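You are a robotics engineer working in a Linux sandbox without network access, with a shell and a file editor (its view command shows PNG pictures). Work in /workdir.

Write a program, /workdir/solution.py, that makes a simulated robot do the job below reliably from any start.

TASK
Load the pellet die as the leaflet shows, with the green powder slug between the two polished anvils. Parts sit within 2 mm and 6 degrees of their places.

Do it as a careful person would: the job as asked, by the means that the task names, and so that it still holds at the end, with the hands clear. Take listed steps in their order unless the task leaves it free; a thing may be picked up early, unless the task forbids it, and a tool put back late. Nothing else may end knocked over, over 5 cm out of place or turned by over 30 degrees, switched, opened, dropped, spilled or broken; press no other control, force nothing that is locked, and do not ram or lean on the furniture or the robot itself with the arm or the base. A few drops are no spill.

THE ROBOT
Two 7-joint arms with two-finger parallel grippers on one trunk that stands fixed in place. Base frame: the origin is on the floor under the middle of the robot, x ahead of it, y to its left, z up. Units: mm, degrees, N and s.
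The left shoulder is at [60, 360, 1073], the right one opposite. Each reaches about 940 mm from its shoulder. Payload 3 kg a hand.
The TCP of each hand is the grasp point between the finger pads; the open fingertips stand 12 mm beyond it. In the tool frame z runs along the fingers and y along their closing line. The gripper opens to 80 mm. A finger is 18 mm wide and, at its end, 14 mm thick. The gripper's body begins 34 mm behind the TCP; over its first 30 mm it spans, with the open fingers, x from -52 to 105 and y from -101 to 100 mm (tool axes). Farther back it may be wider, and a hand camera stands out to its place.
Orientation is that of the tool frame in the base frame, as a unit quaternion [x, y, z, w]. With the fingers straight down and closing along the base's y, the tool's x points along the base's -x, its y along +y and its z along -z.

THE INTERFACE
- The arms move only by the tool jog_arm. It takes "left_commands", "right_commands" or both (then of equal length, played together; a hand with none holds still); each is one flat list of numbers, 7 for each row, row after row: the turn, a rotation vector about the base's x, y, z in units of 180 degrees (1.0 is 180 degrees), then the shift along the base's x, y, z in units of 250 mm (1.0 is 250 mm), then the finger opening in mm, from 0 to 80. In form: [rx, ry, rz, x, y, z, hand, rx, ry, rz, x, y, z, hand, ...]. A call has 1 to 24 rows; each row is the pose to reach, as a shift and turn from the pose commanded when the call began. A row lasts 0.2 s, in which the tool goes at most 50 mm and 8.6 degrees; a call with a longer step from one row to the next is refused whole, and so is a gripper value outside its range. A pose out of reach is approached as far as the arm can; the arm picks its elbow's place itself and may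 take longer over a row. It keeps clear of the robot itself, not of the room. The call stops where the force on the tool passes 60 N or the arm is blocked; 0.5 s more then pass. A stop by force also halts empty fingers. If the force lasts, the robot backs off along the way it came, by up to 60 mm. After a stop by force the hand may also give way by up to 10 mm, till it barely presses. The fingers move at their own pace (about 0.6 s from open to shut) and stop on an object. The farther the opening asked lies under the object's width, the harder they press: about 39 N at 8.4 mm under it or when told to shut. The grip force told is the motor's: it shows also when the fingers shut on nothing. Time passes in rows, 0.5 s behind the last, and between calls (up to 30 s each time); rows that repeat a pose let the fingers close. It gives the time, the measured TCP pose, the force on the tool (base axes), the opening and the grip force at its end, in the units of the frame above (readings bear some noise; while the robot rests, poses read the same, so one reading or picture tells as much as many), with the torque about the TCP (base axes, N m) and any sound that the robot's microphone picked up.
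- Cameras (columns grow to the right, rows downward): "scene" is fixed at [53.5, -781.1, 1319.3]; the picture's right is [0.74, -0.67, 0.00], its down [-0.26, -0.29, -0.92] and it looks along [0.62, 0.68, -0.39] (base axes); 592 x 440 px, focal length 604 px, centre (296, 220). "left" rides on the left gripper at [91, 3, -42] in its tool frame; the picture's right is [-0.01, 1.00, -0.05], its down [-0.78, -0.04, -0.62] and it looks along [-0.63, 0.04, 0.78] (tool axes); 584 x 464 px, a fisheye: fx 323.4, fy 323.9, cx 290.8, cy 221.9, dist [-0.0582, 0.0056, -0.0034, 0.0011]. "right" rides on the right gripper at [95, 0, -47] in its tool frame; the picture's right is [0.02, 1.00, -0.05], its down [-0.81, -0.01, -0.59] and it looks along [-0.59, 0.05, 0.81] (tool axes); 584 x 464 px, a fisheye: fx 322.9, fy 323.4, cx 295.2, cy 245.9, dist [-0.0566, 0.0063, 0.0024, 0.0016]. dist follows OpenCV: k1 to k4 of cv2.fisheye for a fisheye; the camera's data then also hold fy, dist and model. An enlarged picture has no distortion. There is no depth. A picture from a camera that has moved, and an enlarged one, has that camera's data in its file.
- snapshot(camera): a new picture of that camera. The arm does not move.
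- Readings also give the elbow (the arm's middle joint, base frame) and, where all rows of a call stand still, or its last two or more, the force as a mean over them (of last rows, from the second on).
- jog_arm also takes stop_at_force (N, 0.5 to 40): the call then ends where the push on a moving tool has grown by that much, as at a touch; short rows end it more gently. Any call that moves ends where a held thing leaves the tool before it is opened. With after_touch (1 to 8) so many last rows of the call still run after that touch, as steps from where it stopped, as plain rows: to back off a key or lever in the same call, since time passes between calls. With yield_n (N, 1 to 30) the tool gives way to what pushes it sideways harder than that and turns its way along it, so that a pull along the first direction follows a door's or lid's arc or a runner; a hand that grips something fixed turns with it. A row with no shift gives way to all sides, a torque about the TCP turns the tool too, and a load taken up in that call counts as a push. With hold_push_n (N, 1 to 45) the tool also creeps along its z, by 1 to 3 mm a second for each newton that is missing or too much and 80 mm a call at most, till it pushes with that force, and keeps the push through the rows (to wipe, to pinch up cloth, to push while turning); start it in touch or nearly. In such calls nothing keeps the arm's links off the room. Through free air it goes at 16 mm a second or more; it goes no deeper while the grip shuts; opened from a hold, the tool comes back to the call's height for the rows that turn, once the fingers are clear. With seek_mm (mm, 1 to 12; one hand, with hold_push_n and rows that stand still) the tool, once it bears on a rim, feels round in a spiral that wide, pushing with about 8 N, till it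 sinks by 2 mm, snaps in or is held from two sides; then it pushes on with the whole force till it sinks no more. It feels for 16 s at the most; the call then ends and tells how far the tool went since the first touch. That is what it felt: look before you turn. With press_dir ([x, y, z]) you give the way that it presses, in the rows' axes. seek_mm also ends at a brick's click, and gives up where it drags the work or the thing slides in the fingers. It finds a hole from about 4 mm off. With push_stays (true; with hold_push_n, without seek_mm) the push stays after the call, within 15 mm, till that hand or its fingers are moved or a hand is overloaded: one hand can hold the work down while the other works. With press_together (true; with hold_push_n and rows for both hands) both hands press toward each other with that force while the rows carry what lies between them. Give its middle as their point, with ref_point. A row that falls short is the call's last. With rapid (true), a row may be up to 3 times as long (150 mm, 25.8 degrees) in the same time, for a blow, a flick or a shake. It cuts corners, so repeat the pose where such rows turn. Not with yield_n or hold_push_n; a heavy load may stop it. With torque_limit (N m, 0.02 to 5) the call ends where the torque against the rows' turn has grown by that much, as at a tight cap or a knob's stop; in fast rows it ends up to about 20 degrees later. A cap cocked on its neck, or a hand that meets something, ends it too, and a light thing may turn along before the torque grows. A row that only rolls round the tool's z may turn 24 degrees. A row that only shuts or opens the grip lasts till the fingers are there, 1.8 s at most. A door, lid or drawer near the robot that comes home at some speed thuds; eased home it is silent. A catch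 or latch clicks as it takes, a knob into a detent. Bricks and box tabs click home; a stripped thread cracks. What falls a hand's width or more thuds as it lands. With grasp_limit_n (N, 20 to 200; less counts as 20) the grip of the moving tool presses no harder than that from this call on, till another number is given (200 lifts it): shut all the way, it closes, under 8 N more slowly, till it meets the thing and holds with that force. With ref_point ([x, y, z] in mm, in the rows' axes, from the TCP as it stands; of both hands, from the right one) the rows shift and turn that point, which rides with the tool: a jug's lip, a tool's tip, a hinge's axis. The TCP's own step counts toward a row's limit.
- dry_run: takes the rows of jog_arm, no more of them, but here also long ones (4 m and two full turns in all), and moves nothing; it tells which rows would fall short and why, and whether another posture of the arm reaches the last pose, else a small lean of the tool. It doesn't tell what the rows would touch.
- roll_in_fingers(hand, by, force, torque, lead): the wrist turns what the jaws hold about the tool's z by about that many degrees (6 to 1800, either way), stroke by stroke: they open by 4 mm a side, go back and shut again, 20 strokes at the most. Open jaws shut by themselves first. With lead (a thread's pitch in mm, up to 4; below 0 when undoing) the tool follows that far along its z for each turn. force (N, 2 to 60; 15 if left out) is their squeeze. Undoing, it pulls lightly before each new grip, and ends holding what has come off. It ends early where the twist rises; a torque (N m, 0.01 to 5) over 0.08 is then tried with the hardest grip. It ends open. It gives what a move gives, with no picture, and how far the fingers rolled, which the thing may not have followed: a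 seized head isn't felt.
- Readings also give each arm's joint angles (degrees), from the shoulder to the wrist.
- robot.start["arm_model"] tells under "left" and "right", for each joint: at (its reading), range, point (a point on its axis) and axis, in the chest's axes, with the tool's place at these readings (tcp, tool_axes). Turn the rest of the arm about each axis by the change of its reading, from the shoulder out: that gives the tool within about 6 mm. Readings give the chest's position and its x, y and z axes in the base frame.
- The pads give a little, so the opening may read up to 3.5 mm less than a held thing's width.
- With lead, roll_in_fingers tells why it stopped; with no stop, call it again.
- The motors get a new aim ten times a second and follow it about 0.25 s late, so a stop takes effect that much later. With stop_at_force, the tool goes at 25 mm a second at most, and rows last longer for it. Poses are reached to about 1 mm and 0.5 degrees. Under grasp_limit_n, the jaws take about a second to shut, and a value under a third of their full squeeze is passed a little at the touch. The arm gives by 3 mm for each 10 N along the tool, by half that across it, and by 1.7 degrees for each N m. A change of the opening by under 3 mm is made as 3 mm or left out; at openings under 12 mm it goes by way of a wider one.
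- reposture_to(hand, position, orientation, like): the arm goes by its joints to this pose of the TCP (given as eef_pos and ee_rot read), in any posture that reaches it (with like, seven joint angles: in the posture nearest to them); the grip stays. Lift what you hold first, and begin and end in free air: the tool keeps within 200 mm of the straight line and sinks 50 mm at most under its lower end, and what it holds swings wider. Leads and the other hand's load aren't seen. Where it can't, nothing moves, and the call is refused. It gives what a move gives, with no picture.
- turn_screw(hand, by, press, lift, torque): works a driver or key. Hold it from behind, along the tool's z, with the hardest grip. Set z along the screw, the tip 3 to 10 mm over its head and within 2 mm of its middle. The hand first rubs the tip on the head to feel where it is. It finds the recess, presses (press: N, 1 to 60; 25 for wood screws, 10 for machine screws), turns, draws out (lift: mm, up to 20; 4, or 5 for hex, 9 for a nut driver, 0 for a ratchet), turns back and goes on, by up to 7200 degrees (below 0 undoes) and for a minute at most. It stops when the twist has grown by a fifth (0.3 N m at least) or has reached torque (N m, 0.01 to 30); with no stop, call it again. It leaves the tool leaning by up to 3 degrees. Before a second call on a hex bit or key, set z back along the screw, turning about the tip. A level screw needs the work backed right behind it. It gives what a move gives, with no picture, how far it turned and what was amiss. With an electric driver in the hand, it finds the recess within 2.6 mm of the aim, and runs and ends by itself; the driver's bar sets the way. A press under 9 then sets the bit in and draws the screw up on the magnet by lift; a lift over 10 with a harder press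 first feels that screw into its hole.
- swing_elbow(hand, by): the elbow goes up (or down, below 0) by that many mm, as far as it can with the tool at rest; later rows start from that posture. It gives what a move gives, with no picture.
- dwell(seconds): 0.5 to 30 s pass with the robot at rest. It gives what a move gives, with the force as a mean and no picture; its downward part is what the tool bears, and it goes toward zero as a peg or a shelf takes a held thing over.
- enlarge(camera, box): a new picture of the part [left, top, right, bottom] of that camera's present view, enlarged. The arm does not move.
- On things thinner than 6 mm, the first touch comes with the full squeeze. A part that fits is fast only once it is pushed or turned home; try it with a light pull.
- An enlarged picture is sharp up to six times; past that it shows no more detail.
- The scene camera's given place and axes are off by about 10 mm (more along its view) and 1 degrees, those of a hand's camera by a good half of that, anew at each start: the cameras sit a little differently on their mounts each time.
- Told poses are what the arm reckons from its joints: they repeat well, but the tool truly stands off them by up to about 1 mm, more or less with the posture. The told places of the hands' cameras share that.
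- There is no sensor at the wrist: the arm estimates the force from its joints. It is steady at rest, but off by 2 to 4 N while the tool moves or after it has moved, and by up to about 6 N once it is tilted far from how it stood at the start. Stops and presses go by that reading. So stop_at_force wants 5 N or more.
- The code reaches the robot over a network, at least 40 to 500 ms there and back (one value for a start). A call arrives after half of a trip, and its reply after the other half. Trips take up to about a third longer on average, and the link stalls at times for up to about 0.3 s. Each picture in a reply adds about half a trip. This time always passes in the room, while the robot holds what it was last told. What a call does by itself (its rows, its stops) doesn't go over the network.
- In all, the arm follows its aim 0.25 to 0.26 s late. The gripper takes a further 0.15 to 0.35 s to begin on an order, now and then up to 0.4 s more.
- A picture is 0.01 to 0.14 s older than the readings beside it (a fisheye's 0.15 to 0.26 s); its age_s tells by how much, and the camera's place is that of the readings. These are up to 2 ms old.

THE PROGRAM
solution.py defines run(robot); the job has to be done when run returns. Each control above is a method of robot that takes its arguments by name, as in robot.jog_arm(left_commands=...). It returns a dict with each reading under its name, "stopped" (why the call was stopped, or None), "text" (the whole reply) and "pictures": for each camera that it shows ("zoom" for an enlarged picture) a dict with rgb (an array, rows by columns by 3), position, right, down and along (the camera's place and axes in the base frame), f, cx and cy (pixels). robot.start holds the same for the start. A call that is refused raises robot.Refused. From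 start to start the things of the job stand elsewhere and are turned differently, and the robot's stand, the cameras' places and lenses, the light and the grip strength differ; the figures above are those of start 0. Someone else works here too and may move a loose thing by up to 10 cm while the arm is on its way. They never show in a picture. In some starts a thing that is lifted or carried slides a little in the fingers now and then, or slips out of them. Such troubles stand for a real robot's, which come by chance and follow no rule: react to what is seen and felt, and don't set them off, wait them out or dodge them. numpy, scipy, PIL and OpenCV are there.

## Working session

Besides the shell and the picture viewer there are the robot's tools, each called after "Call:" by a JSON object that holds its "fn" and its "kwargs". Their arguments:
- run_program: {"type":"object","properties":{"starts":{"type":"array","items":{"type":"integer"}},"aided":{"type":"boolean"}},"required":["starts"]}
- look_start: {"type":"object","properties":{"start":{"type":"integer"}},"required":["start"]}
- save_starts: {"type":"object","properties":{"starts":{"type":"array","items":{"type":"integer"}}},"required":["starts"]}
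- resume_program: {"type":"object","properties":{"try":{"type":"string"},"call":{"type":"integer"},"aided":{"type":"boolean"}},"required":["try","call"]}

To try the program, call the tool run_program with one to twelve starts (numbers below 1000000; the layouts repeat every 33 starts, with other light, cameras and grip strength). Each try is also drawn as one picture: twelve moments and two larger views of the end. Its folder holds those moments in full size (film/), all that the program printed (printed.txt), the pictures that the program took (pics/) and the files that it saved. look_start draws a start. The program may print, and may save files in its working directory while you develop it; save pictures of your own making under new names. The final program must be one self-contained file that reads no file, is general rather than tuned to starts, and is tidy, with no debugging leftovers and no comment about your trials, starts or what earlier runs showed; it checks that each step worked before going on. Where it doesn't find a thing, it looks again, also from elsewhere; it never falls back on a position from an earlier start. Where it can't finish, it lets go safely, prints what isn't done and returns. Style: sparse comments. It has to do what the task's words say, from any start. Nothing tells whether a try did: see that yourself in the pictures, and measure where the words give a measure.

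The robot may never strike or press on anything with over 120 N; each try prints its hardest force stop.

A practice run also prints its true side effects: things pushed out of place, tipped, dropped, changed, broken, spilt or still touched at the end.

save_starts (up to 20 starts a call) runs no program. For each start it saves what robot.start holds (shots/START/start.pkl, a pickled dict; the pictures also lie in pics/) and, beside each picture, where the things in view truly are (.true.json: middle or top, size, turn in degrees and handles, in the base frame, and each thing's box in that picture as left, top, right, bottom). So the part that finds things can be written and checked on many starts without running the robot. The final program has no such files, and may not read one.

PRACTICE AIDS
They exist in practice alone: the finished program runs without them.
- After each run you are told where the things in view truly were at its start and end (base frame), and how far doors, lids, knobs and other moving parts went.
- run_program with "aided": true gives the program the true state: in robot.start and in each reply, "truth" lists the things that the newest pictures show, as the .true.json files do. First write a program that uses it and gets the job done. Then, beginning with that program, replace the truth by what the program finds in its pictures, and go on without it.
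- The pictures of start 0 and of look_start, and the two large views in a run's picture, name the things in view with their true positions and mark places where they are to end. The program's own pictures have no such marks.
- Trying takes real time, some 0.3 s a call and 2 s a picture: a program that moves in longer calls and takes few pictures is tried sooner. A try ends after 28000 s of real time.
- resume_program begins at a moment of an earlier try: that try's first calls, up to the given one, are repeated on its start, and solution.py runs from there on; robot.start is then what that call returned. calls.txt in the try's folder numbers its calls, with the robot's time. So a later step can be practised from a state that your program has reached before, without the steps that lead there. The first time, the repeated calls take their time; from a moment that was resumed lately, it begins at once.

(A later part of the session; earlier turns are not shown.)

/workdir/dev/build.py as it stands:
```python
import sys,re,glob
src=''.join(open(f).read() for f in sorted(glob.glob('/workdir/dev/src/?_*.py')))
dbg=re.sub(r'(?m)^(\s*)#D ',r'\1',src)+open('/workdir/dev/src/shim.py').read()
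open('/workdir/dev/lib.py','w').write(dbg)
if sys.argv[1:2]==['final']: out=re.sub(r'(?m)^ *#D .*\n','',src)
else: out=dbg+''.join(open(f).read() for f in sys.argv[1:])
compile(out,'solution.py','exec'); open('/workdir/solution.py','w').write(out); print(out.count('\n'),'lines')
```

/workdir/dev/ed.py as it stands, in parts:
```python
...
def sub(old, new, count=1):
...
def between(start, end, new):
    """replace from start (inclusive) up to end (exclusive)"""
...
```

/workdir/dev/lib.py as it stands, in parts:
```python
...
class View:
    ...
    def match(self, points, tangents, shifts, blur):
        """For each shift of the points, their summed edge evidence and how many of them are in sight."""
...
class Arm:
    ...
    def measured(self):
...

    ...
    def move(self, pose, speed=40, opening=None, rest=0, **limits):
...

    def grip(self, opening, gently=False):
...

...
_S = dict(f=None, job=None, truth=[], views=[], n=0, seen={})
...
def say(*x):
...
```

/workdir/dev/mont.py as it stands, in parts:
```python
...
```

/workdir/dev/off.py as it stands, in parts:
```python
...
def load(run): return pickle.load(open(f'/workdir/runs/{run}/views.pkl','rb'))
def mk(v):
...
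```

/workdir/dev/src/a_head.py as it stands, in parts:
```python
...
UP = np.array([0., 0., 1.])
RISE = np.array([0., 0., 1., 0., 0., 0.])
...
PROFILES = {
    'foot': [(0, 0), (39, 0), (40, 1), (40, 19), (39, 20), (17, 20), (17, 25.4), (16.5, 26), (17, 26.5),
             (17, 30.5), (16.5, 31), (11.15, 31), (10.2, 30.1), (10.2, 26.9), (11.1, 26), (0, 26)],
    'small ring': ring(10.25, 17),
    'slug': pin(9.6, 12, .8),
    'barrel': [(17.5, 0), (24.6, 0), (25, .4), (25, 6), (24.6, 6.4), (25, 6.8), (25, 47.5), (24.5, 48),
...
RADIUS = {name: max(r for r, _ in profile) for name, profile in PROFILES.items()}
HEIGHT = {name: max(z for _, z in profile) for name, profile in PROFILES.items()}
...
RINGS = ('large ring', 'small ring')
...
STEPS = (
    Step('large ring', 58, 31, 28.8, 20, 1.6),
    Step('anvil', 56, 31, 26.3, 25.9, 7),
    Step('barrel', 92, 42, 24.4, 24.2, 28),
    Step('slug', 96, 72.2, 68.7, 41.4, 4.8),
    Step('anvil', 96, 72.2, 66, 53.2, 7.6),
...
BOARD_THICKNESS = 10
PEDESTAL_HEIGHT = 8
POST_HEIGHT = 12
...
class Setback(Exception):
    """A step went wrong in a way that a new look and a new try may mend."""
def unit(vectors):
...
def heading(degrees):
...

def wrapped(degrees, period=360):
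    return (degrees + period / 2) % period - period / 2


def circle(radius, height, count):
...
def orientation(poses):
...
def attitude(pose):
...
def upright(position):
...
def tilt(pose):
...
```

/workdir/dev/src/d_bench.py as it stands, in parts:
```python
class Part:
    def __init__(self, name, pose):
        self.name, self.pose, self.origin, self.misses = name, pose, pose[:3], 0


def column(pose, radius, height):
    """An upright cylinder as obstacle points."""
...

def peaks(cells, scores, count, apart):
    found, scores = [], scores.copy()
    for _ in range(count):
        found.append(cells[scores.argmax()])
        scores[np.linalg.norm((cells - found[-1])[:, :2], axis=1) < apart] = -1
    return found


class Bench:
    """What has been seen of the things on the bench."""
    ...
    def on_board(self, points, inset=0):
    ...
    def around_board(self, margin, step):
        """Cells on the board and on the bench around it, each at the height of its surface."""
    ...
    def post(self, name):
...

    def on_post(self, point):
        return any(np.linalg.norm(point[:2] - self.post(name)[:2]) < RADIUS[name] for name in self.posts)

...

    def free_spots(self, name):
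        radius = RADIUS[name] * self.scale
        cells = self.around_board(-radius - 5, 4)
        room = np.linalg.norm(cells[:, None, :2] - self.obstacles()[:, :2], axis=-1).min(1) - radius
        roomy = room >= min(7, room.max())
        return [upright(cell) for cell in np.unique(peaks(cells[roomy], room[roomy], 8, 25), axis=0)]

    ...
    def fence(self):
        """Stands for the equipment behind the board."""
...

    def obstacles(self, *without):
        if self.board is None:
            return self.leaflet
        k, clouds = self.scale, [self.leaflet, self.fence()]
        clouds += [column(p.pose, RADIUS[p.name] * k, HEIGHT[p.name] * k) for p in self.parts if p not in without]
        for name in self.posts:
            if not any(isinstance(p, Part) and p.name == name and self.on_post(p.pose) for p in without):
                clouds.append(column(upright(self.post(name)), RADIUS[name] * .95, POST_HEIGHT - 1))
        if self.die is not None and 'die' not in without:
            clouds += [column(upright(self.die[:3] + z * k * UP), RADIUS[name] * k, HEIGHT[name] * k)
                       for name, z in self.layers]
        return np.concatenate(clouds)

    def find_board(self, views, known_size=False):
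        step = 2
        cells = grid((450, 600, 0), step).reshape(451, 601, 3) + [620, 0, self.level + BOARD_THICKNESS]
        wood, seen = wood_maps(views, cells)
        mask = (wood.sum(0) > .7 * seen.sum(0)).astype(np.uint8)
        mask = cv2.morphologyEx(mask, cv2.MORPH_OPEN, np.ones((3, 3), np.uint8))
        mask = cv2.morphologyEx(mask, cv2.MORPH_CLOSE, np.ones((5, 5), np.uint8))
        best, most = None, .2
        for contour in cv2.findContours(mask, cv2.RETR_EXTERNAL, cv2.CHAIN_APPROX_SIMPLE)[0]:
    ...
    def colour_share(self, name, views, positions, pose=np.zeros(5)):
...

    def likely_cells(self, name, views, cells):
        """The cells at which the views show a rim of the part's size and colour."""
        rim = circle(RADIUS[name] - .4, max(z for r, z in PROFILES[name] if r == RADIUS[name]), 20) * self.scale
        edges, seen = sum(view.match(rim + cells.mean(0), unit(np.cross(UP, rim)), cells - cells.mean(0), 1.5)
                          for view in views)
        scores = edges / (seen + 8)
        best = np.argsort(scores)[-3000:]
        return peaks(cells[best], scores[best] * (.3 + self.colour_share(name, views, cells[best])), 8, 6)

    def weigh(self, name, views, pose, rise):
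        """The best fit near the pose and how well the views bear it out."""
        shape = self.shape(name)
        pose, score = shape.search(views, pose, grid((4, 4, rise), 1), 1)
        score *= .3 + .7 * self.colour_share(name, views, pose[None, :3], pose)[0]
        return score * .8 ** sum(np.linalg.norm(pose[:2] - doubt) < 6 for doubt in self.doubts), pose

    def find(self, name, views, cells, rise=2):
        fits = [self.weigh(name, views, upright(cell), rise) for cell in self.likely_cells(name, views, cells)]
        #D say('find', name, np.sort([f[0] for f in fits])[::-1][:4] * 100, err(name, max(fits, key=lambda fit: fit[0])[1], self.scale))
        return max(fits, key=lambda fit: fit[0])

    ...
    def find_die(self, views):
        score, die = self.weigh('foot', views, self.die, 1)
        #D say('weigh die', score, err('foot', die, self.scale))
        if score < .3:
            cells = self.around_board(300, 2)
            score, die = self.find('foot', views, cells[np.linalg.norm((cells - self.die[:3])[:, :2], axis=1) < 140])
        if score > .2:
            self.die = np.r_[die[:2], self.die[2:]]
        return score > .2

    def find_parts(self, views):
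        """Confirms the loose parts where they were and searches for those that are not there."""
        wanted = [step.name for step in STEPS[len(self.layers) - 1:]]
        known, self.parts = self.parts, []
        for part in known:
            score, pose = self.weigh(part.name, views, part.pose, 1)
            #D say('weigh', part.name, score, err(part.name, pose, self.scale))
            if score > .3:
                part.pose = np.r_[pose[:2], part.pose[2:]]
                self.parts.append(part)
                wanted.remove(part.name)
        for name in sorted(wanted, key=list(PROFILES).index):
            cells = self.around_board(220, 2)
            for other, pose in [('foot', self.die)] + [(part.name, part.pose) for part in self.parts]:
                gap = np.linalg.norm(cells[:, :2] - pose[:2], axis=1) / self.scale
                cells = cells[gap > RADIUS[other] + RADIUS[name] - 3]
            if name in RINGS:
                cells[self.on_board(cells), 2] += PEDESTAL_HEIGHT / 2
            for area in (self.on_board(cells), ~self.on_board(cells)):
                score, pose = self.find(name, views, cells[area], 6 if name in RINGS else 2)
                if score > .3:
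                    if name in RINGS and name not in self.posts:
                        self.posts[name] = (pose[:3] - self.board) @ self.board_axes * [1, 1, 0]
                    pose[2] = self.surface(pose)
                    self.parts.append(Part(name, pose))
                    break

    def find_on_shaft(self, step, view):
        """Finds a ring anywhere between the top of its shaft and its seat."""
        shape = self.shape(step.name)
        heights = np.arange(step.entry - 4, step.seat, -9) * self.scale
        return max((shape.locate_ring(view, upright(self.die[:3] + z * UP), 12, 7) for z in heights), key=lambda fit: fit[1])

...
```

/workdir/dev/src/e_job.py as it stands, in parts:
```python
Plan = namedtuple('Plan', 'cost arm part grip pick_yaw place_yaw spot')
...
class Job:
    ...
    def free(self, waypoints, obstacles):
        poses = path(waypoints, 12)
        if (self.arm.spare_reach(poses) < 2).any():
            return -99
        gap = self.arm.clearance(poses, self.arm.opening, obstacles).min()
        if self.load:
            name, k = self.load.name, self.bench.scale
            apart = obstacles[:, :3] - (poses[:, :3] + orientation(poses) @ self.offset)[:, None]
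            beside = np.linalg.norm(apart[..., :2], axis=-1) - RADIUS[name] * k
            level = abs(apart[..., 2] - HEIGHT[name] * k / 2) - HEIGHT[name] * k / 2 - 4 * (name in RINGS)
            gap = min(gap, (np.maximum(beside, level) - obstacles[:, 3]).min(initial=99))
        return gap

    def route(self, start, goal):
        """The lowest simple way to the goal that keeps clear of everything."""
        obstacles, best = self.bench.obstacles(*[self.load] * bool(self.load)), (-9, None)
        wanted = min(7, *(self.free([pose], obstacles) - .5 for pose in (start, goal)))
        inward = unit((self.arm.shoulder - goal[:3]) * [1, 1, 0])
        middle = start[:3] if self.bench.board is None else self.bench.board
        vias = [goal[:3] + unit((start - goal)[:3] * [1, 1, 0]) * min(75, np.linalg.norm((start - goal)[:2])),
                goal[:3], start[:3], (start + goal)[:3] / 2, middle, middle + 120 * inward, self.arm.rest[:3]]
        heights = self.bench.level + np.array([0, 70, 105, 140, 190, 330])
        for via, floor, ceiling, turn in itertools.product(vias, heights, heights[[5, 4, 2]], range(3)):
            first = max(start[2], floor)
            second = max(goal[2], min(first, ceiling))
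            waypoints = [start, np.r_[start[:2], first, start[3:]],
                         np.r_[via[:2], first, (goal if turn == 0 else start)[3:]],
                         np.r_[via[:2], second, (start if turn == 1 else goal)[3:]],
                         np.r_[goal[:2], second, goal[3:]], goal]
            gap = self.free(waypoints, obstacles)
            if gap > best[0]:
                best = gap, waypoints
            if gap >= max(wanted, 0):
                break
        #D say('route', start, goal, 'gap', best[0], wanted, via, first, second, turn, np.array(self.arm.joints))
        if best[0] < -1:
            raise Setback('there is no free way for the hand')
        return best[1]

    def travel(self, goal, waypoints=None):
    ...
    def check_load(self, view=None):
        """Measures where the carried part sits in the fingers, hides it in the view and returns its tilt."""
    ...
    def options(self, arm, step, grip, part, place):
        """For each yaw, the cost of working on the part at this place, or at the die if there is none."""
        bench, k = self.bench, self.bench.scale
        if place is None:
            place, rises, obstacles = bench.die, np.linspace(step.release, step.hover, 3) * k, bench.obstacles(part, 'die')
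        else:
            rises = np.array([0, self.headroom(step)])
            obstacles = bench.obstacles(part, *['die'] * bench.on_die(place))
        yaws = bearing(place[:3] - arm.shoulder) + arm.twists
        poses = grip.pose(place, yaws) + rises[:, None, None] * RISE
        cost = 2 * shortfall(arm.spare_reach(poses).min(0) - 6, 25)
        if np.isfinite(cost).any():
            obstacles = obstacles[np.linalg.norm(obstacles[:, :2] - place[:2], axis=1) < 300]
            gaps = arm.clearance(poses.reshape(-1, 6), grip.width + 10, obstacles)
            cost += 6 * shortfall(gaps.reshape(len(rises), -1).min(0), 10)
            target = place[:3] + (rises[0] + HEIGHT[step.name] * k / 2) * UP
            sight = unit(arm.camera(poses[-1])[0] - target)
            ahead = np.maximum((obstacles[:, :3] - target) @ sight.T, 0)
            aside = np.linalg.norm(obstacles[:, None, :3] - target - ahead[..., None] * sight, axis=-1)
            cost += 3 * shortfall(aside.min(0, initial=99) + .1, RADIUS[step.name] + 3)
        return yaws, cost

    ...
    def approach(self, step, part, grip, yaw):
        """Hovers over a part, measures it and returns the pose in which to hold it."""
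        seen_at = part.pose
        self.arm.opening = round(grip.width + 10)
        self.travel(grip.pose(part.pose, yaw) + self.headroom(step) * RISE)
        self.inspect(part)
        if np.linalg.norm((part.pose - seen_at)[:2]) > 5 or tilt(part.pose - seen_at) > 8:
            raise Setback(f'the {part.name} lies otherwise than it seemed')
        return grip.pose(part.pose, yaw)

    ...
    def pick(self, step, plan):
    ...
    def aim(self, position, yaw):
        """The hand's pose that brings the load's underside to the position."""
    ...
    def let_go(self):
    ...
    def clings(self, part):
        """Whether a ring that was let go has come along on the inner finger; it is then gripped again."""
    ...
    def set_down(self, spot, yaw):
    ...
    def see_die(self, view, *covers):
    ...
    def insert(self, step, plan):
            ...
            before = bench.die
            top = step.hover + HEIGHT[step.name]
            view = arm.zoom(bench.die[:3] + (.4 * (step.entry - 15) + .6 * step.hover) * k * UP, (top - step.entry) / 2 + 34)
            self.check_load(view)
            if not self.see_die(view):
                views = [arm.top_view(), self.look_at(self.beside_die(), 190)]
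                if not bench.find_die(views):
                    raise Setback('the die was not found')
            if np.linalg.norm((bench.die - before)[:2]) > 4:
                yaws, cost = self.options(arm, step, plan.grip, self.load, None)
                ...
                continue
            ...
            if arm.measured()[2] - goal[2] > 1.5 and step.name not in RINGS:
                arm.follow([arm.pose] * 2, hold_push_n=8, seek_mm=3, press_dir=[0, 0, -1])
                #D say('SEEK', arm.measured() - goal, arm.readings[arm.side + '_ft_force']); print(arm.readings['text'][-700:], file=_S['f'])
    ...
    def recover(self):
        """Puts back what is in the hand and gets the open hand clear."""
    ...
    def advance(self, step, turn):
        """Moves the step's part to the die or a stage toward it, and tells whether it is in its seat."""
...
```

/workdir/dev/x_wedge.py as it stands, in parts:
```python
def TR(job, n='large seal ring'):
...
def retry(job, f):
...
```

View /workdir/dev/m1.png

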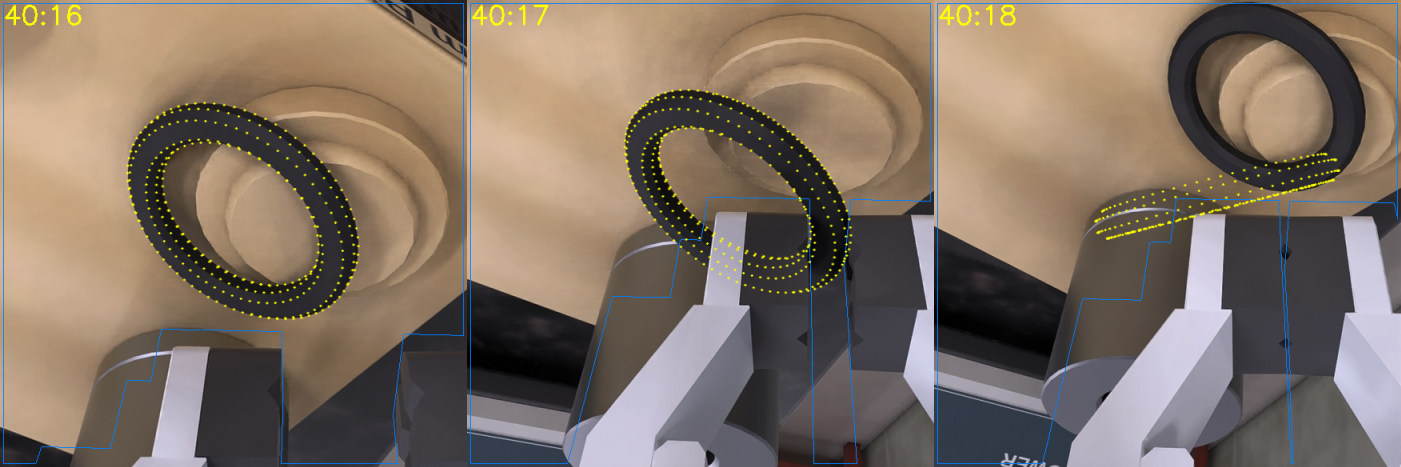

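```bash
cd /workdir; cat dev/off.py; python3 dev/see.py 2 1.01 034_start7:47,48; grep -E "find large|weigh" runs/034_start7/out.txt | sed -n '60,100p' | grep "find large" | cut -c1-120
```

```text
import sys,pickle,time; sys.path.insert(0,'/workdir/dev')
from lib import *
import lib
from mont import mont
def load(run): return pickle.load(open(f'/workdir/runs/{run}/views.pkl','rb'))
def mk(v):
    w=View(cv2.imdecode(v['jpg'],1),v['eye'],v['axes'],v['focal'],v['centre']); w.clear=cv2.imdecode(v['clear'],0); lib._S['truth']=v['truth']; return w
def draw(w,pts,label=''):
    im=w.rgb[...,::-1].copy()
    for m,col in zip(pts,[(0,255,255),(0,255,0),(255,0,255)]*9):
        for q in m:
            if abs(q).max()<5000: cv2.circle(im,tuple(np.round(q*16).astype(int)),14,col,-1,cv2.LINE_AA,4)
    im=cv2.resize(im,(584,584),interpolation=cv2.INTER_AREA); cv2.putText(im,label,(4,30),0,1.1,(0,255,255),2); return im
def outl(w,shape,pose): return w.project(shape.outline(w,pose,2)[0]@attitude(pose).T+pose[:3])
def save(ims,cols,sc): cv2.imwrite('/workdir/dev/m1.png',mont(ims,cols,sc))
2
272 #48 find large ring [15.2 13.4 13.0 12.7] ERR[84.8 232.0 -186.0] yaw 89
272 #48 find large ring [20.3 20.0 19.8 19.6] ERR[218.9 199.1 -195.0] yaw 89
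276 #49 find large ring [14.1 13.8 13.5 12.9] ERR[252.6 131.4 -184.0] yaw 97
276 #49 find large ring [20.6 20.1 19.9 18.9] ERR[296.0 -156.1 -201.0] yaw 97
281 #50 find large ring [14.0 13.1 12.8 12.8] ERR[11.9 130.0 -180.0] yaw 98
281 #50 find large ring [19.9 19.7 19.4 19.2] ERR[176.0 -139.1 -201.0] yaw 98
297 #54 find large ring [13.2 12.3 10.9 10.8] ERR[-61.3 -171.4 -180.0] yaw 135
297 #54 find large ring [21.0 20.5 19.4 19.4] ERR[149.9 70.1 -194.0] yaw 135
```

View /workdir/dev/m1.png

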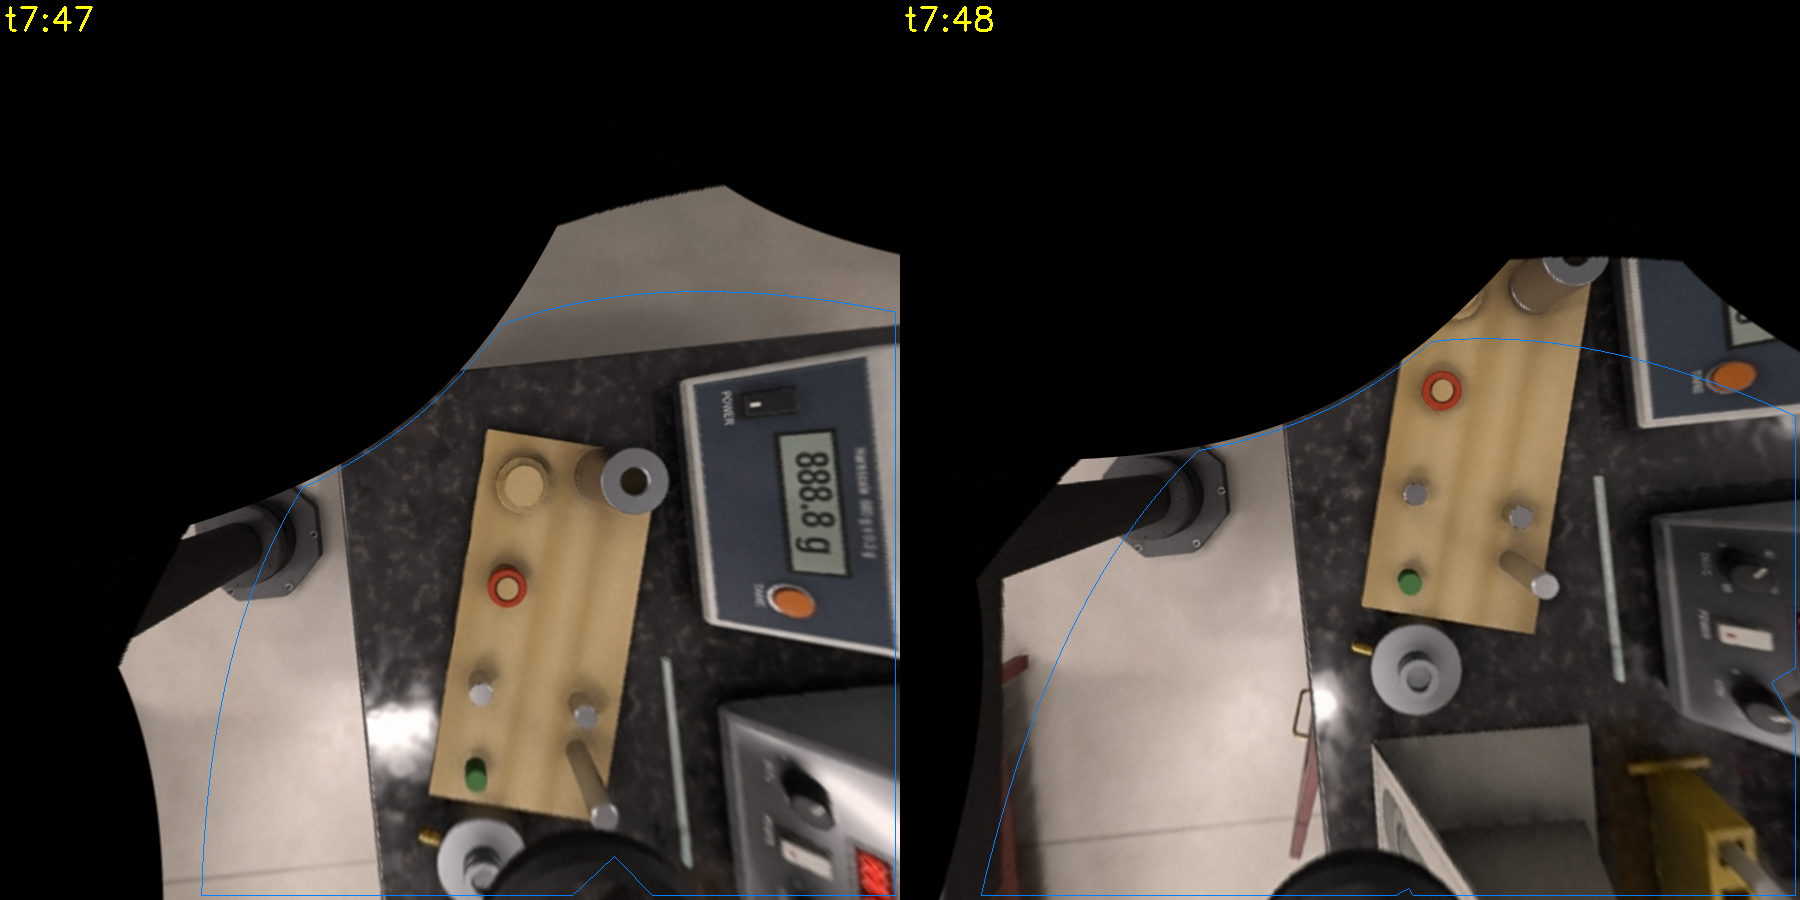

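```bash
cd /workdir/dev; python3 - <<'E'
from ed import *
between("    def likely_cells(", "    def weigh(", '''    def likely_poses(self, name, views, cells, slant):
        """The poses at which the views show a rim of the part's size and colour."""
        rim = circle(RADIUS[name] - .4, max(z for r, z in PROFILES[name] if r == RADIUS[name]), 20) * self.scale
        turn, middle = attitude(slant).T, cells.mean(0)
        edges, seen = sum(view.match(rim @ turn + middle, unit(np.cross(UP, rim)) @ turn, cells - middle, 1.5)
                          for view in views)
        scores = edges / (seen + 8)
        best = np.argsort(scores)[-3000:]
        scores = scores[best] * (.3 + self.colour_share(name, views, cells[best], slant))
        return [upright(cell) + slant for cell in peaks(cells[best], scores, 2 if slant.any() else 8, 6)]

''')
sub('''    def find(self, name, views, cells, rise=2):
        fits = [self.weigh(name, views, upright(cell), rise) for cell in self.likely_cells(name, views, cells)]
''', '''    def find(self, name, views, cells, rise, slants=SLANTS[:1]):
        poses = [pose for slant in slants for pose in self.likely_poses(name, views, cells, slant)]
        fits = [self.weigh(name, views, pose, rise) for pose in poses]
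''')
between("        for name in sorted(wanted, key", "    def find_on_shaft(", '''        for name in sorted(wanted, key=list(PROFILES).index):
            self.find_part(name, views)

    def find_part(self, name, views):
        cells, is_ring = self.around_board(220, 2), name in RINGS
        for other, pose in [('foot', self.die)] * (not is_ring) + [(part.name, part.pose) for part in self.parts]:
            gap = np.linalg.norm(cells[:, :2] - pose[:2], axis=1) / self.scale
            cells = cells[gap > RADIUS[other] + RADIUS[name] - (12 if is_ring else 3)]
        cells[:, 2] = self.surface(cells) + is_ring * PEDESTAL_HEIGHT / 2
        slants = [SLANTS[:1], SLANTS[1:]] if name in self.posts else [SLANTS[:1]]
        for area, slant in itertools.product((self.on_board(cells, -5), ~self.on_board(cells)), slants):
            score, pose = self.find(name, views, cells[area], 6 if is_ring else 2, slant)
            if score > .3:
                if is_ring and name not in self.posts:
                    self.posts[name] = (pose[:3] - self.board) @ self.board_axes * [1, 1, 0]
                if not tilt(pose):
                    pose[2] = self.surface(pose)
                return self.parts.append(Part(name, pose))

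''')
between("    def on_post(", "    def free_spots(", '''    def on_post(self, points):
        return sum(apart(points, self.post(name)) < RADIUS[name] for name in self.posts) > 0

    def on_die(self, points):
        return apart(points, self.die) < RADIUS['foot'] * self.scale

    def surface(self, points):
        rise = BOARD_THICKNESS * self.on_board(points) + PEDESTAL_HEIGHT * self.on_post(points)
        return self.level + rise + STEPS[0].seat * self.scale * self.on_die(points)

''')
sub("def wrapped(", "def apart(points, other):\n    return np.linalg.norm(points[..., :2] - other[..., :2], axis=-1)\n\n\ndef wrapped(")
sub("""            gap = np.linalg.norm(cells[:, :2] - pose[:2], axis=1) / self.scale
            cells = cells[gap > RADIUS""", "            cells = cells[apart(cells, pose) / self.scale > RADIUS")
sub("""def peaks(cells, scores, count, apart):""", "def peaks(cells, scores, count, spacing):")
sub("scores[np.linalg.norm((cells - found[-1])[:, :2], axis=1) < apart] = -1", "scores[apart(cells, found[-1]) < spacing] = -1")
sub("""            apart = obstacles[:, :3] - (poses[:, :3] + orientation(poses) @ self.offset)[:, None]
            beside = np.linalg.norm(apart[..., :2], axis=-1) - RADIUS[name] * k
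            level = abs(apart[..., 2] - HEIGHT[name] * k / 2) - HEIGHT[name] * k / 2 - 4 * (name in RINGS)
""", """            middles = (poses[:, :3] + orientation(poses) @ self.offset + HEIGHT[name] * k / 2 * UP)[:, None]
            beside = apart(obstacles, middles) - RADIUS[name] * k
            level = abs(obstacles[:, 2] - middles[..., 2]) - HEIGHT[name] * k / 2 - 6 * (name in RINGS)
""")
sub("np.linalg.norm(cells[:, None, :2] - self.obstacles()[:, :2], axis=-1).min(1)", "apart(cells[:, None], self.obstacles()).min(1)")
sub("np.linalg.norm(pose[:2] - doubt) < 6", "apart(pose, doubt) < 6")
sub("self.find('foot', views, cells[np.linalg.norm((cells - self.die[:3])[:, :2], axis=1) < 140])", "self.find('foot', views, cells[apart(cells, self.die) < 140], 2)")
sub("min(75, np.linalg.norm((start - goal)[:2]))", "min(75, apart(start, goal))")
sub("np.linalg.norm(obstacles[:, :2] - place[:2], axis=1) < 300", "apart(obstacles, place) < 300")
sub("np.linalg.norm((part.pose - seen_at)[:2]) > 5", "apart(part.pose, seen_at) > 5")
sub("np.linalg.norm((bench.die - before)[:2]) > 4", "apart(bench.die, before) > 4")
sub("obstacles = bench.obstacles(part, *['die'] * bench.on_die(place))", "obstacles = bench.obstacles(part, die=not bench.on_die(place))")
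sub("bench.obstacles(part, 'die')", "bench.obstacles(part, die=False)")
sub("self.bench.obstacles(*[self.load] * bool(self.load))", "self.bench.obstacles(self.load)")
between("    def obstacles(self, *without):", "    def find_board(", '''    def obstacles(self, handled=None, die=True):
        """Points (x, y, z, radius) of all things but the handled part and its post."""
        if self.board is None:
            return self.leaflet
        k, clouds = self.scale, [self.leaflet, self.fence()]
        things = [(part.name, part.pose) for part in self.parts if part is not handled]
        if die and self.die is not None:
            things += [(name, upright(self.die[:3] + z * k * UP)) for name, z in self.layers]
        clouds += [column(pose, RADIUS[name] * k, HEIGHT[name] * k) for name, pose in things]
        for name in self.posts:
            if not (handled and handled.name == name and self.on_post(handled.pose)):
                clouds.append(column(upright(self.post(name)), RADIUS[name] * .95, POST_HEIGHT - 1))
        return np.concatenate(clouds)

''')
sub("class Part:\n", "# The ways in which a ring that has fallen is looked for: level, then tilted toward all sides.\nSLANTS = np.pad(np.r_[circle(0, 0, 1), circle(12, 0, 6), circle(23, 0, 10)][:, :2], [(0, 0), (3, 0)])\n\n\nclass Part:\n")
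sub("seek_mm=3", "seek_mm=2")
E
cd ..; python3 dev/build.py; cat > dev/t10.py <<'E'
from off import *
lib._S['f']=sys.stdout
for run,idx in (('034_start7',(76,77,78)),('034_start7',(82,83,84))):
    L=load(run); print([ (i,L[i]['focal']) for i in range(idx[0]-2,min(len(L),idx[-1]+3))])
    V=[mk(L[i]) for i in idx if L[i]['focal']==290]
    b=Bench(); b.level=860.7; b.scale=.944; b.find_board(V); T={t['name']:t for i in idx for t in L[i]['truth']}
    print(T['large seal ring'])
    b.die=upright(np.r_[np.array(T['die foot']['centre'][:2])+8.1*heading(T['die foot']['yaw']-90)[:2],b.level])
    b.posts={'large ring':np.array([110,30,0.])}
    t=time.time(); b.find_part('large ring',V); print(time.time()-t,[p.pose for p in b.parts])
E
cd dev; python3 t10.py
```

```text
1493 lines
[(74, 290), (75, 290), (76, 290), (77, 290), (78, 290), (79, 861.1), (80, 861.6)]
0 #-1 board [797.3 169.6 870.7] 81.00 [311.8 150.7] 0.917 None
{'name': 'large seal ring', 'centre': [738.0, 52.0, 872.0], 'size': [45.0, 45.0, 5.0], 'yaw': -114.0, 'tilt': 180, 'foot_top_z': [870.0, 875.0]}
0 #-1 find large ring [46.7 46.6 46.4 43.5] ERR[-0.6 -1.0 1.1] tilt 180 yaw -114
0.6198625564575195 [array([737.4,  51. , 870.7,   0. ,   0. ])]
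[(80, 861.6), (81, 290), (82, 290), (83, 290), (84, 290), (85, 290), (86, 860.5)]
0 #-1 board [797.4 171.8 870.7] 80.50 [313.9 150.5] 0.869 None
{'name': 'large seal ring', 'centre': [738.0, 52.0, 872.0], 'size': [45.0, 45.0, 5.0], 'yaw': -114.0, 'tilt': 180, 'foot_top_z': [870.0, 875.0]}
0 #-1 find large ring [71.7 71.6 71.4 70.2] ERR[-1.6 -0.5 2.1] tilt 180 yaw -114
0.5919473171234131 [array([736.4,  51.5, 870.7,   0. ,   0. ])]
```

```bash
cd /workdir/dev; sed -n '1,/^def experiment/p' x_cyc.py > x_wedge.py; cat >> x_wedge.py <<'E'
    b, step = job.bench, STEPS[0]
    for _ in range(12):
        try: job.advance(step, 0)
        except Setback as e: say('X setback', e); job.recover()
        part = _S['part'] = ([p for p in b.parts if p.name == 'large ring'] or [None])[0]
        if part and not b.on_post(part.pose) and tilt(part.pose) < 3: break
    plan = job.plan(step); arm, grip, yaw, spot = job.arm, plan.grip, plan.pick_yaw, part.pose
    for i in range(24):
        t = TR(job); y = yaw + wrapped(t[4] + .5 - yaw, 30)
        retry(job, lambda: job.pick(step, Plan(0, arm, part, grip, y, y, spot))); w = arm.width, arm.squeeze
        rest = grip.pose(spot, y)
        arm.move(rest + 15 * RISE, 5, rest=5); arm.move(rest + 3 * RISE, 5, rest=1)
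        job.let_go(); arm.move(rest + 30 * RISE, 8)
        if job.clings(part): job.set_down(spot, y)
        say('X', w, TR(job))
        part.pose = upright(np.r_[TR(job)[:2], spot[2]])
E
cd ..; python3 dev/build.py dev/x_wedge.py
```

```text
1522 lines
```

Call:
{"fn": "run_program", "kwargs": {"starts": [40], "aided": true}}

```text
start 40: the program ran to its end; ended at 392 s after 300 calls; force stops 0; side effects: die seal is still touched; picture: runs/043_start40/film.png
truly, at the start (base frame, mm): die foot middle [740.0, -5.0, 874.0], turned 79.0 degrees; large seal ring middle [757.0, 339.0, 881.0], turned 168.0 degrees; polished anvil middle [723.0, 167.0, 878.0], turned -103.0 degrees; die barrel middle [829.0, 341.0, 893.0], turned -18.0 degrees; green powder slug middle [720.0, 93.0, 876.0], turned 24.0 degrees; polished anvil middle [809.0, 149.0, 878.0], turned -62.0 degrees; long plunger middle [807.0, 108.0, 894.0], turned 166.0 degrees; small seal ring middle [743.0, 255.0, 881.0], turned 171.0 degrees; die leaflet middle [820.0, -296.0, 992.0], turned -86.0 degrees; chalk suspension tube middle [980.0, -206.0, 908.0], turned -84.0 degrees; die parts board middle [778.0, 217.0, 871.0], turned -99.0 degrees; yellow tube rack middle [982.0, -224.0, 881.0], turned -84.0 degrees
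truly, at the end (base frame, mm): die foot middle [740.0, -5.0, 874.0], turned 79.0 degrees; large seal ring middle [800.0, 241.0, 912.0], turned 159.0 degrees; polished anvil middle [723.0, 168.0, 878.0], turned -103.0 degrees; die barrel middle [829.0, 342.0, 893.0], turned -18.0 degrees; green powder slug middle [720.0, 94.0, 876.0], turned 24.0 degrees; polished anvil middle [808.0, 150.0, 878.0], turned -62.0 degrees; long plunger middle [807.0, 109.0, 894.0], turned 166.0 degrees; small seal ring middle [744.0, 255.0, 881.0], turned 171.0 degrees; die parts board middle [778.0, 218.0, 871.0], turned -99.0 degrees; balance tare button middle [964.0, 216.0, 911.0], slid to -0.0 (shut 0.0, open 3.0); balance power switch middle [947.0, 358.0, 910.0], turned to -7.0 degrees (shut -7.0, open 7.0); glass rod middle [918.0, 51.0, 863.0], turned -84.0 degrees; hot plate stirrer heat dial middle [973.0, 75.0, 912.0], turned to 63.9 degrees (shut 0.0, open 240.0); main bench first top drawer middle [845.0, 129.0, 687.0], slid to 0.0 (shut 0.0, open 370.0); hot plate stirrer power switch middle [979.0, 27.0, 905.0], turned to -7.0 degrees (shut -7.0, open 7.0); balance middle [1059.0, 297.0, 897.0], turned -84.0 degrees
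truly, parts that move: balance tare button slides from 0 (shut) to 3 (open) mm: -0 at the start, -0 to -0 on the way, -0 at the end; balance power switch turns from -7 (shut) to 7 (open) degrees: -7 at the start, -7 to -7 on the way, -7 at the end; hot plate stirrer heat dial turns from 0 (shut) to 240 (open) degrees: 63.9 at the start, 63.9 to 63.9 on the way, 63.9 at the end; hot plate stirrer power switch turns from -7 (shut) to 7 (open) degrees: -7 at the start, -7 to -7 on the way, -7 at the end; balance pan slides from -1 (shut) to 6 (open) mm: 0 at the start, 0 to 0 on the way, 0 at the end; hot plate stirrer speed dial turns from 0 (shut) to 240 (open) degrees: 93.3 at the start, 93.3 to 93.3 on the way, 93.3 at the end; main bench first top drawer slides from 0 (shut) to 370 (open) mm: 0 at the start, 0 to 0 on the way, 0 at the end
or Job.run)(_S['job'])
                            ~~~~~~~~~~~~~~~~~~~~~~~~~~~~~~~~~~~~~~~~^^^^^^^^^^^
  File "solution.py", line 1520, in experiment
    if job.clings(part): job.set_down(spot, y)
                         ~~~~~~~~~~~~^^^^^^^^^
  File "solution.py", line 1296, in set_down
    raise Setback(f'the {part.name} sticks to a finger')
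<run_path>.Setback: the large ring sticks to a finger
```

```bash
cd /workdir; d=$(ls -d runs/*_start40 | tail -1); echo $d; grep -iE "find large|clings|touched|Error|Setback" $d/out.txt | cut -c1-100
```

```text
runs/043_start40
42 #11 find large ring [83.4 83.3 82.6 71.5] ERR[-0.2 -0.3 0.2] yaw 168
107 #20 touched down [-0.1 0.1 -0.4 -0.0 -0.1 0.0] [-1.700 0.200 5.50]
108 #21 clings 0.124 ERR[2.3 -2.8 31.5] yaw 174
127 #24 CLINGS 0.916 ERR[0.6 -0.8 -0.7] yaw 174
138 #25 touched down [-0.1 -0.1 0.5 -0.0 0.2 -0.4] [-3.30 0.900 7.80]
140 #26 CLINGS 0.911 ERR[0.4 0.1 -0.1] yaw 175
152 #27 touched down [0.8 0.3 0.4 0.1 -0.1 -0.6] [-9.00 0.900 17.40]
154 #28 CLINGS 0.920 ERR[1.7 -0.1 -0.1] yaw 175
166 #29 touched down [2.2 0.4 -0.3 0.2 -0.1 -0.1] [-5.60 1.000 21.80]
168 #30 clings 0.133 ERR[4.6 -1.3 39.1] yaw 174
184 #33 CLINGS 0.912 ERR[1.6 -0.7 -0.2] tilt 1 yaw 173
196 #34 touched down [-0.4 0.5 -0.2 0.2 -0.0 -0.2] [-0.200 -0.300 8.40]
197 #35 clings 0.143 ERR[1.8 -0.8 39.1] yaw 173
213 #38 clings 0.136 ERR[2.4 0.7 29.8] yaw 168
230 #41 CLINGS 0.915 ERR[0.7 -0.9 -0.2] yaw 167
241 #42 touched down [0.4 0.1 -0.1 -0.0 0.1 -0.1] [-1.700 -1.600 6.50]
242 #43 clings 0.132 ERR[4.5 -0.8 40.0] yaw 166
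258 #46 clings 0.184 ERR[4.6 1.2 30.3] yaw 165
274 #49 clings 0.144 ERR[4.7 0.4 28.2] yaw 163
290 #52 clings 0.159 ERR[3.2 2.5 29.3] yaw 161
307 #55 CLINGS 0.871 ERR[1.6 -0.2 -0.6] yaw 160
319 #56 touched down [0.6 0.5 -0.1 0.1 0.0 0.0] [-3.30 0.200 6.10]
320 #57 clings 0.525 ERR[3.7 1.2 39.6] yaw 158
337 #60 CLINGS 0.904 ERR[0.9 -0.2 -0.1] yaw 159
348 #61 touched down [-0.1 0.1 0.2 0.1 -0.0 -0.3] [-3.20 -1.200 8.20]
349 #62 CLINGS 0.916 ERR[0.9 -0.3 -0.8] yaw 159
361 #63 touched down [-0.3 0.4 0.2 0.2 -0.1 -0.6] [-7.60 1.600 18.70]
362 #64 CLINGS 0.907 ERR[1.1 0.1 0.1] yaw 159
374 #65 touched down [0.8 0.5 -0.1 0.2 -0.2 -0.5] [-9.40 1.800 23.40]
376 #66 CLINGS 0.903 ERR[1.0 -0.1 -1.2] yaw 159
387 #67 touched down [0.4 0.0 -0.1 0.1 -0.2 -0.4] [-7.50 1.700 22.20]
389 #68 CLINGS 0.911 ERR[0.7 -0.0 -0.8] yaw 159
    if job.clings(part): job.set_down(spot, y)
    raise Setback(f'the {part.name} sticks to a finger')
<run_path>.Setback: the large ring sticks to a finger
```

```bash
cd /workdir; grep -E "gripped|load large" runs/043_start40/out.txt | cut -c1-130 | head -12; grep -E "gripped|load large" runs/040_start7/out.txt | cut -c1-130 | head -12; grep -A1 -B3 "gripped" runs/040_start7/out.txt | sed -n 7,12p | cut -c1-200
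```

```text
95 #18 gripped 7.10 27.20 6.39
96 #19 load large ring share 0.889 True moved [-0.6 3.0 0.7 21.6 8.7] 7.10 26.60 ERR[0.5 -0.1 -0.3] tilt 23 yaw 175
99 #20 load large ring share 0.871 True moved [-0.2 0.9 -0.2 21.4 9.2] 6.80 26.20 ERR[0.8 0.7 -0.4] tilt 23 yaw 177
119 #22 gripped 6.80 26.70 6.39
120 #23 load large ring share 0.900 True moved [0.3 -1.3 0.4 0.2 -0.0] 6.80 26.60 ERR[-0.1 -1.1 -0.0] yaw 174
132 #25 load large ring share 0.915 True moved [-0.2 0.5 -0.4 0.2 -0.0] 6.80 29.30 ERR[0.6 -0.9 -0.1] yaw 174
145 #27 load large ring share 0.928 True moved [0.6 0.1 0.1 0.1 -0.0] 6.80 19.70 ERR[0.2 -0.2 -0.5] yaw 175
159 #29 load large ring share 0.929 True moved [-0.5 -0.1 -0.1 0.2 0.1] 6.80 28.20 ERR[0.6 -0.3 -0.8] yaw 175
176 #31 gripped 7.10 27.50 6.39
178 #32 load large ring share 0.916 True moved [0.3 -0.9 0.1 0.0 -0.0] 7.10 27.90 ERR[0.6 -0.4 0.0] yaw 173
190 #34 load large ring share 0.837 True moved [0.2 -0.3 -0.5 -0.2 0.6] 7.10 26.60 ERR[0.6 -1.0 -0.2] tilt 1 yaw 173
205 #36 gripped 7.10 28.30 6.39
83 #16 gripped 6.70 43.50 6.37
85 #17 load large ring share 0.885 True moved [-0.7 2.9 -0.2 23.3 7.0] 6.70 43.10 ERR[0.4 -1.2 0.3] tilt 24 yaw 172
88 #18 load large ring share 0.906 True moved [-0.8 0.8 0.4 17.3 17.5] 6.70 43.00 ERR[0.4 -1.1 0.6] tilt 25 yaw -159
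117 #21 gripped 5.60 18.70 6.37
118 #22 load large ring share 0.627 True moved [1.1 -0.3 -2.0 -1.6 -2.4] 5.60 18.30 ERR[0.2 -1.9 -1.0] tilt 1 yaw -158
122 #23 load large ring share 0.604 True moved [0.3 -1.1 -1.6 -4.4 -1.8] 5.60 17.40 ERR[-0.1 -2.6 -2.6] tilt 3 yaw 173
160 #27 gripped 6.70 42.10 6.37
161 #28 load large ring share 0.896 True moved [0.4 -1.1 0.6 -5.8 -0.8] 6.70 42.10 ERR[0.1 -0.4 0.6] tilt 6 yaw 174
165 #29 load large ring share 0.835 True moved [0.1 0.0 -0.2 -5.8 0.8] 6.70 42.00 ERR[0.2 -0.5 0.4] tilt 6 yaw 155
190 #32 gripped 5.30 17.00 6.37
192 #33 load large ring share 0.623 True moved [0.8 -0.4 -1.7 -1.7 -0.7] 5.30 17.40 ERR[0.5 -2.2 -0.8] tilt 1 yaw 157
195 #34 load large ring share 0.735 True moved [-0.1 -0.5 -0.2 -2.0 -0.1] 5.30 17.10 ERR[0.1 -2.3 -1.1] tilt 1 yaw 137
103 #19 settle miss [-1.0 -0.1 -0.0 0.4 0.0 0.0]
104 #20 route [760.0 328.5 931.4 204.3 0.0 0.0] [776.7 185.7 910.6 81.3 25.0 0.0] gap 16.40 7 [768.0 260.2 910.6] 931.4 931.4 0 [5.5 34.9 -3.6 89.1 2.5 56.0 25.9]
110 #21 inspect large ring [792.0 184.6 870.8 -0.2 0.0] share 0.867 moved [-3.3 2.5 0.2] ERR[0.0 -1.4 1.2] yaw -160
117 #21 gripped 5.60 18.70 6.37
118 #22 load large ring share 0.627 True moved [1.1 -0.3 -2.0 -1.6 -2.4] 5.60 18.30 ERR[0.2 -1.9 -1.0] tilt 1 yaw -158
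--
```

```bash
cd /workdir/dev; python3 - <<'E'
from ed import *
between("    def set_down(self", "    def see_die(", '''    def set_down(self, spot, yaw):
        arm, part = self.arm, self.load
        for press in (14, 24, 34, 34):
            self.travel(self.aim(spot[:3] + 24 * UP, yaw))
            self.check_load()
            if self.held_by.aside:
                # Pressed down, the ring stays put while the inner finger leaves it.
                rest = self.held_by.pose(upright(spot), yaw)
                arm.move(rest - press / 2 * RISE, 2, rest=1, stop_at_force=press)
                #D say('touched down', arm.measured() - rest, arm.readings[arm.side + '_ft_force'])
            else:
                rest = self.aim(spot, yaw)
                arm.move(rest, 2, rest=1, stop_at_force=8)
            part.pose, part.misses = upright(spot), 0
            self.let_go()
            #D say('touched after', arm.measured() - rest, arm.readings[arm.side + '_ft_force'])
            arm.move(rest + 40 * RISE, 10)
            if not self.clings(part):
                return
        raise Setback(f'the {part.name} sticks to a finger')

''')
E
cd ..; python3 dev/build.py dev/x_wedge.py
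```

```text
1525 lines
```

Call:
{"fn": "run_program", "kwargs": {"starts": [40], "aided": true}}

```text
start 40: the program ran to its end; ended at 142 s after 117 calls; force stops 0; side effects: die seal is still touched; picture: runs/044_start40/film.png
truly, at the start (base frame, mm): die foot middle [740.0, -5.0, 874.0], turned 79.0 degrees; large seal ring middle [757.0, 339.0, 881.0], turned 168.0 degrees; polished anvil middle [723.0, 167.0, 878.0], turned -103.0 degrees; die barrel middle [829.0, 341.0, 893.0], turned -18.0 degrees; green powder slug middle [720.0, 93.0, 876.0], turned 24.0 degrees; polished anvil middle [809.0, 149.0, 878.0], turned -62.0 degrees; long plunger middle [807.0, 108.0, 894.0], turned 166.0 degrees; small seal ring middle [743.0, 255.0, 881.0], turned 171.0 degrees; die leaflet middle [820.0, -296.0, 992.0], turned -86.0 degrees; chalk suspension tube middle [980.0, -206.0, 908.0], turned -84.0 degrees; die parts board middle [778.0, 217.0, 871.0], turned -99.0 degrees; yellow tube rack middle [982.0, -224.0, 881.0], turned -84.0 degrees
truly, at the end (base frame, mm): die foot middle [740.0, -5.0, 874.0], turned 79.0 degrees; large seal ring middle [816.0, 234.0, 936.0], turned 173.0 degrees; polished anvil middle [723.0, 168.0, 878.0], turned -103.0 degrees; die barrel middle [829.0, 342.0, 893.0], turned -18.0 degrees; green powder slug middle [720.0, 94.0, 876.0], turned 24.0 degrees; polished anvil middle [808.0, 150.0, 878.0], turned -62.0 degrees; long plunger middle [807.0, 109.0, 894.0], turned 166.0 degrees; small seal ring middle [743.0, 255.0, 881.0], turned 171.0 degrees; die parts board middle [778.0, 218.0, 871.0], turned -99.0 degrees; balance tare button middle [964.0, 216.0, 911.0], slid to -0.0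 (shut 0.0, open 3.0); balance power switch middle [947.0, 358.0, 910.0], turned to -7.0 degrees (shut -7.0, open 7.0); glass rod middle [918.0, 51.0, 863.0], turned -84.0 degrees; hot plate stirrer heat dial middle [973.0, 75.0, 912.0], turned to 63.9 degrees (shut 0.0, open 240.0); hot plate stirrer power switch middle [979.0, 27.0, 905.0], turned to -7.0 degrees (shut -7.0, open 7.0); main bench first top drawer middle [845.0, 129.0, 687.0], slid to 0.0 (shut 0.0, open 370.0); balance middle [1059.0, 297.0, 897.0], turned -84.0 degrees
truly, parts that move: balance tare button slides from 0 (shut) to 3 (open) mm: -0 at the start, -0 to -0 on the way, -0 at the end; balance power switch turns from -7 (shut) to 7 (open) degrees: -7 at the start, -7 to -7 on the way, -7 at the end; hot plate stirrer heat dial turns from 0 (shut) to 240 (open) degrees: 63.9 at the start, 63.9 to 63.9 on the way, 63.9 at the end; hot plate stirrer power switch turns from -7 (shut) to 7 (open) degrees: -7 at the start, -7 to -7 on the way, -7 at the end; balance pan slides from -1 (shut) to 6 (open) mm: 0 at the start, 0 to 0 on the way, 0 at the end; hot plate stirrer speed dial turns from 0 (shut) to 240 (open) degrees: 93.3 at the start, 93.3 to 93.3 on the way, 93.3 at the end; main bench first top drawer slides from 0 (shut) to 370 (open) mm: 0 at the start, 0 to 0 on the way, 0 at the end
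                        ~~~~~~~~~~~~~~~~~~~~~~~~~~~~~~~~~~~~~~~~^^^^^^^^^^^
  File "solution.py", line 1519, in experiment
    retry(job, lambda: job.pick(step, Plan(0, arm, part, grip, y, y, spot))); w = arm.width, arm.squeeze
    ~~~~~^^^^^^^^^^^^^^^^^^^^^^^^^^^^^^^^^^^^^^^^^^^^^^^^^^^^^^^^^^^^^^^^^^^
  File "solution.py", line 1508, in retry
    raise Setback('stuck')
<run_path>.Setback: stuck
```

```bash
cd /workdir; d=$(ls -d runs/*_start40 | tail -1); echo $d; grep -iE "clings|touched|Error|Setback|STOP" $d/out.txt | cut -c1-90
```

```text
runs/044_start40
53 #12 STOP stopped in row 11 (left hand): the held thing left the tool; the comma [758.6 
106 #20 touched down [-0.2 0.5 0.2 0.1 -0.3 0.3] [-5.10 -1.000 10.60]
107 #20 touched after [-0.2 0.6 0.3 -0.0 -0.1 0.1] [-0.800 -0.900 0.300]
109 #21 clings 0.148 ERR[1.6 -2.1 30.8] yaw 173
126 #24 clings 0.637 ERR[1.1 -0.2 0.1] yaw 173
129 #25 X   setback the large ring is not where it was seen
133 #26 X   setback the large ring is not where it was seen
136 #27 X   setback the large ring is not where it was seen
140 #28 X   setback the large ring is not where it was seen
    raise Setback('stuck')
<run_path>.Setback: stuck
```

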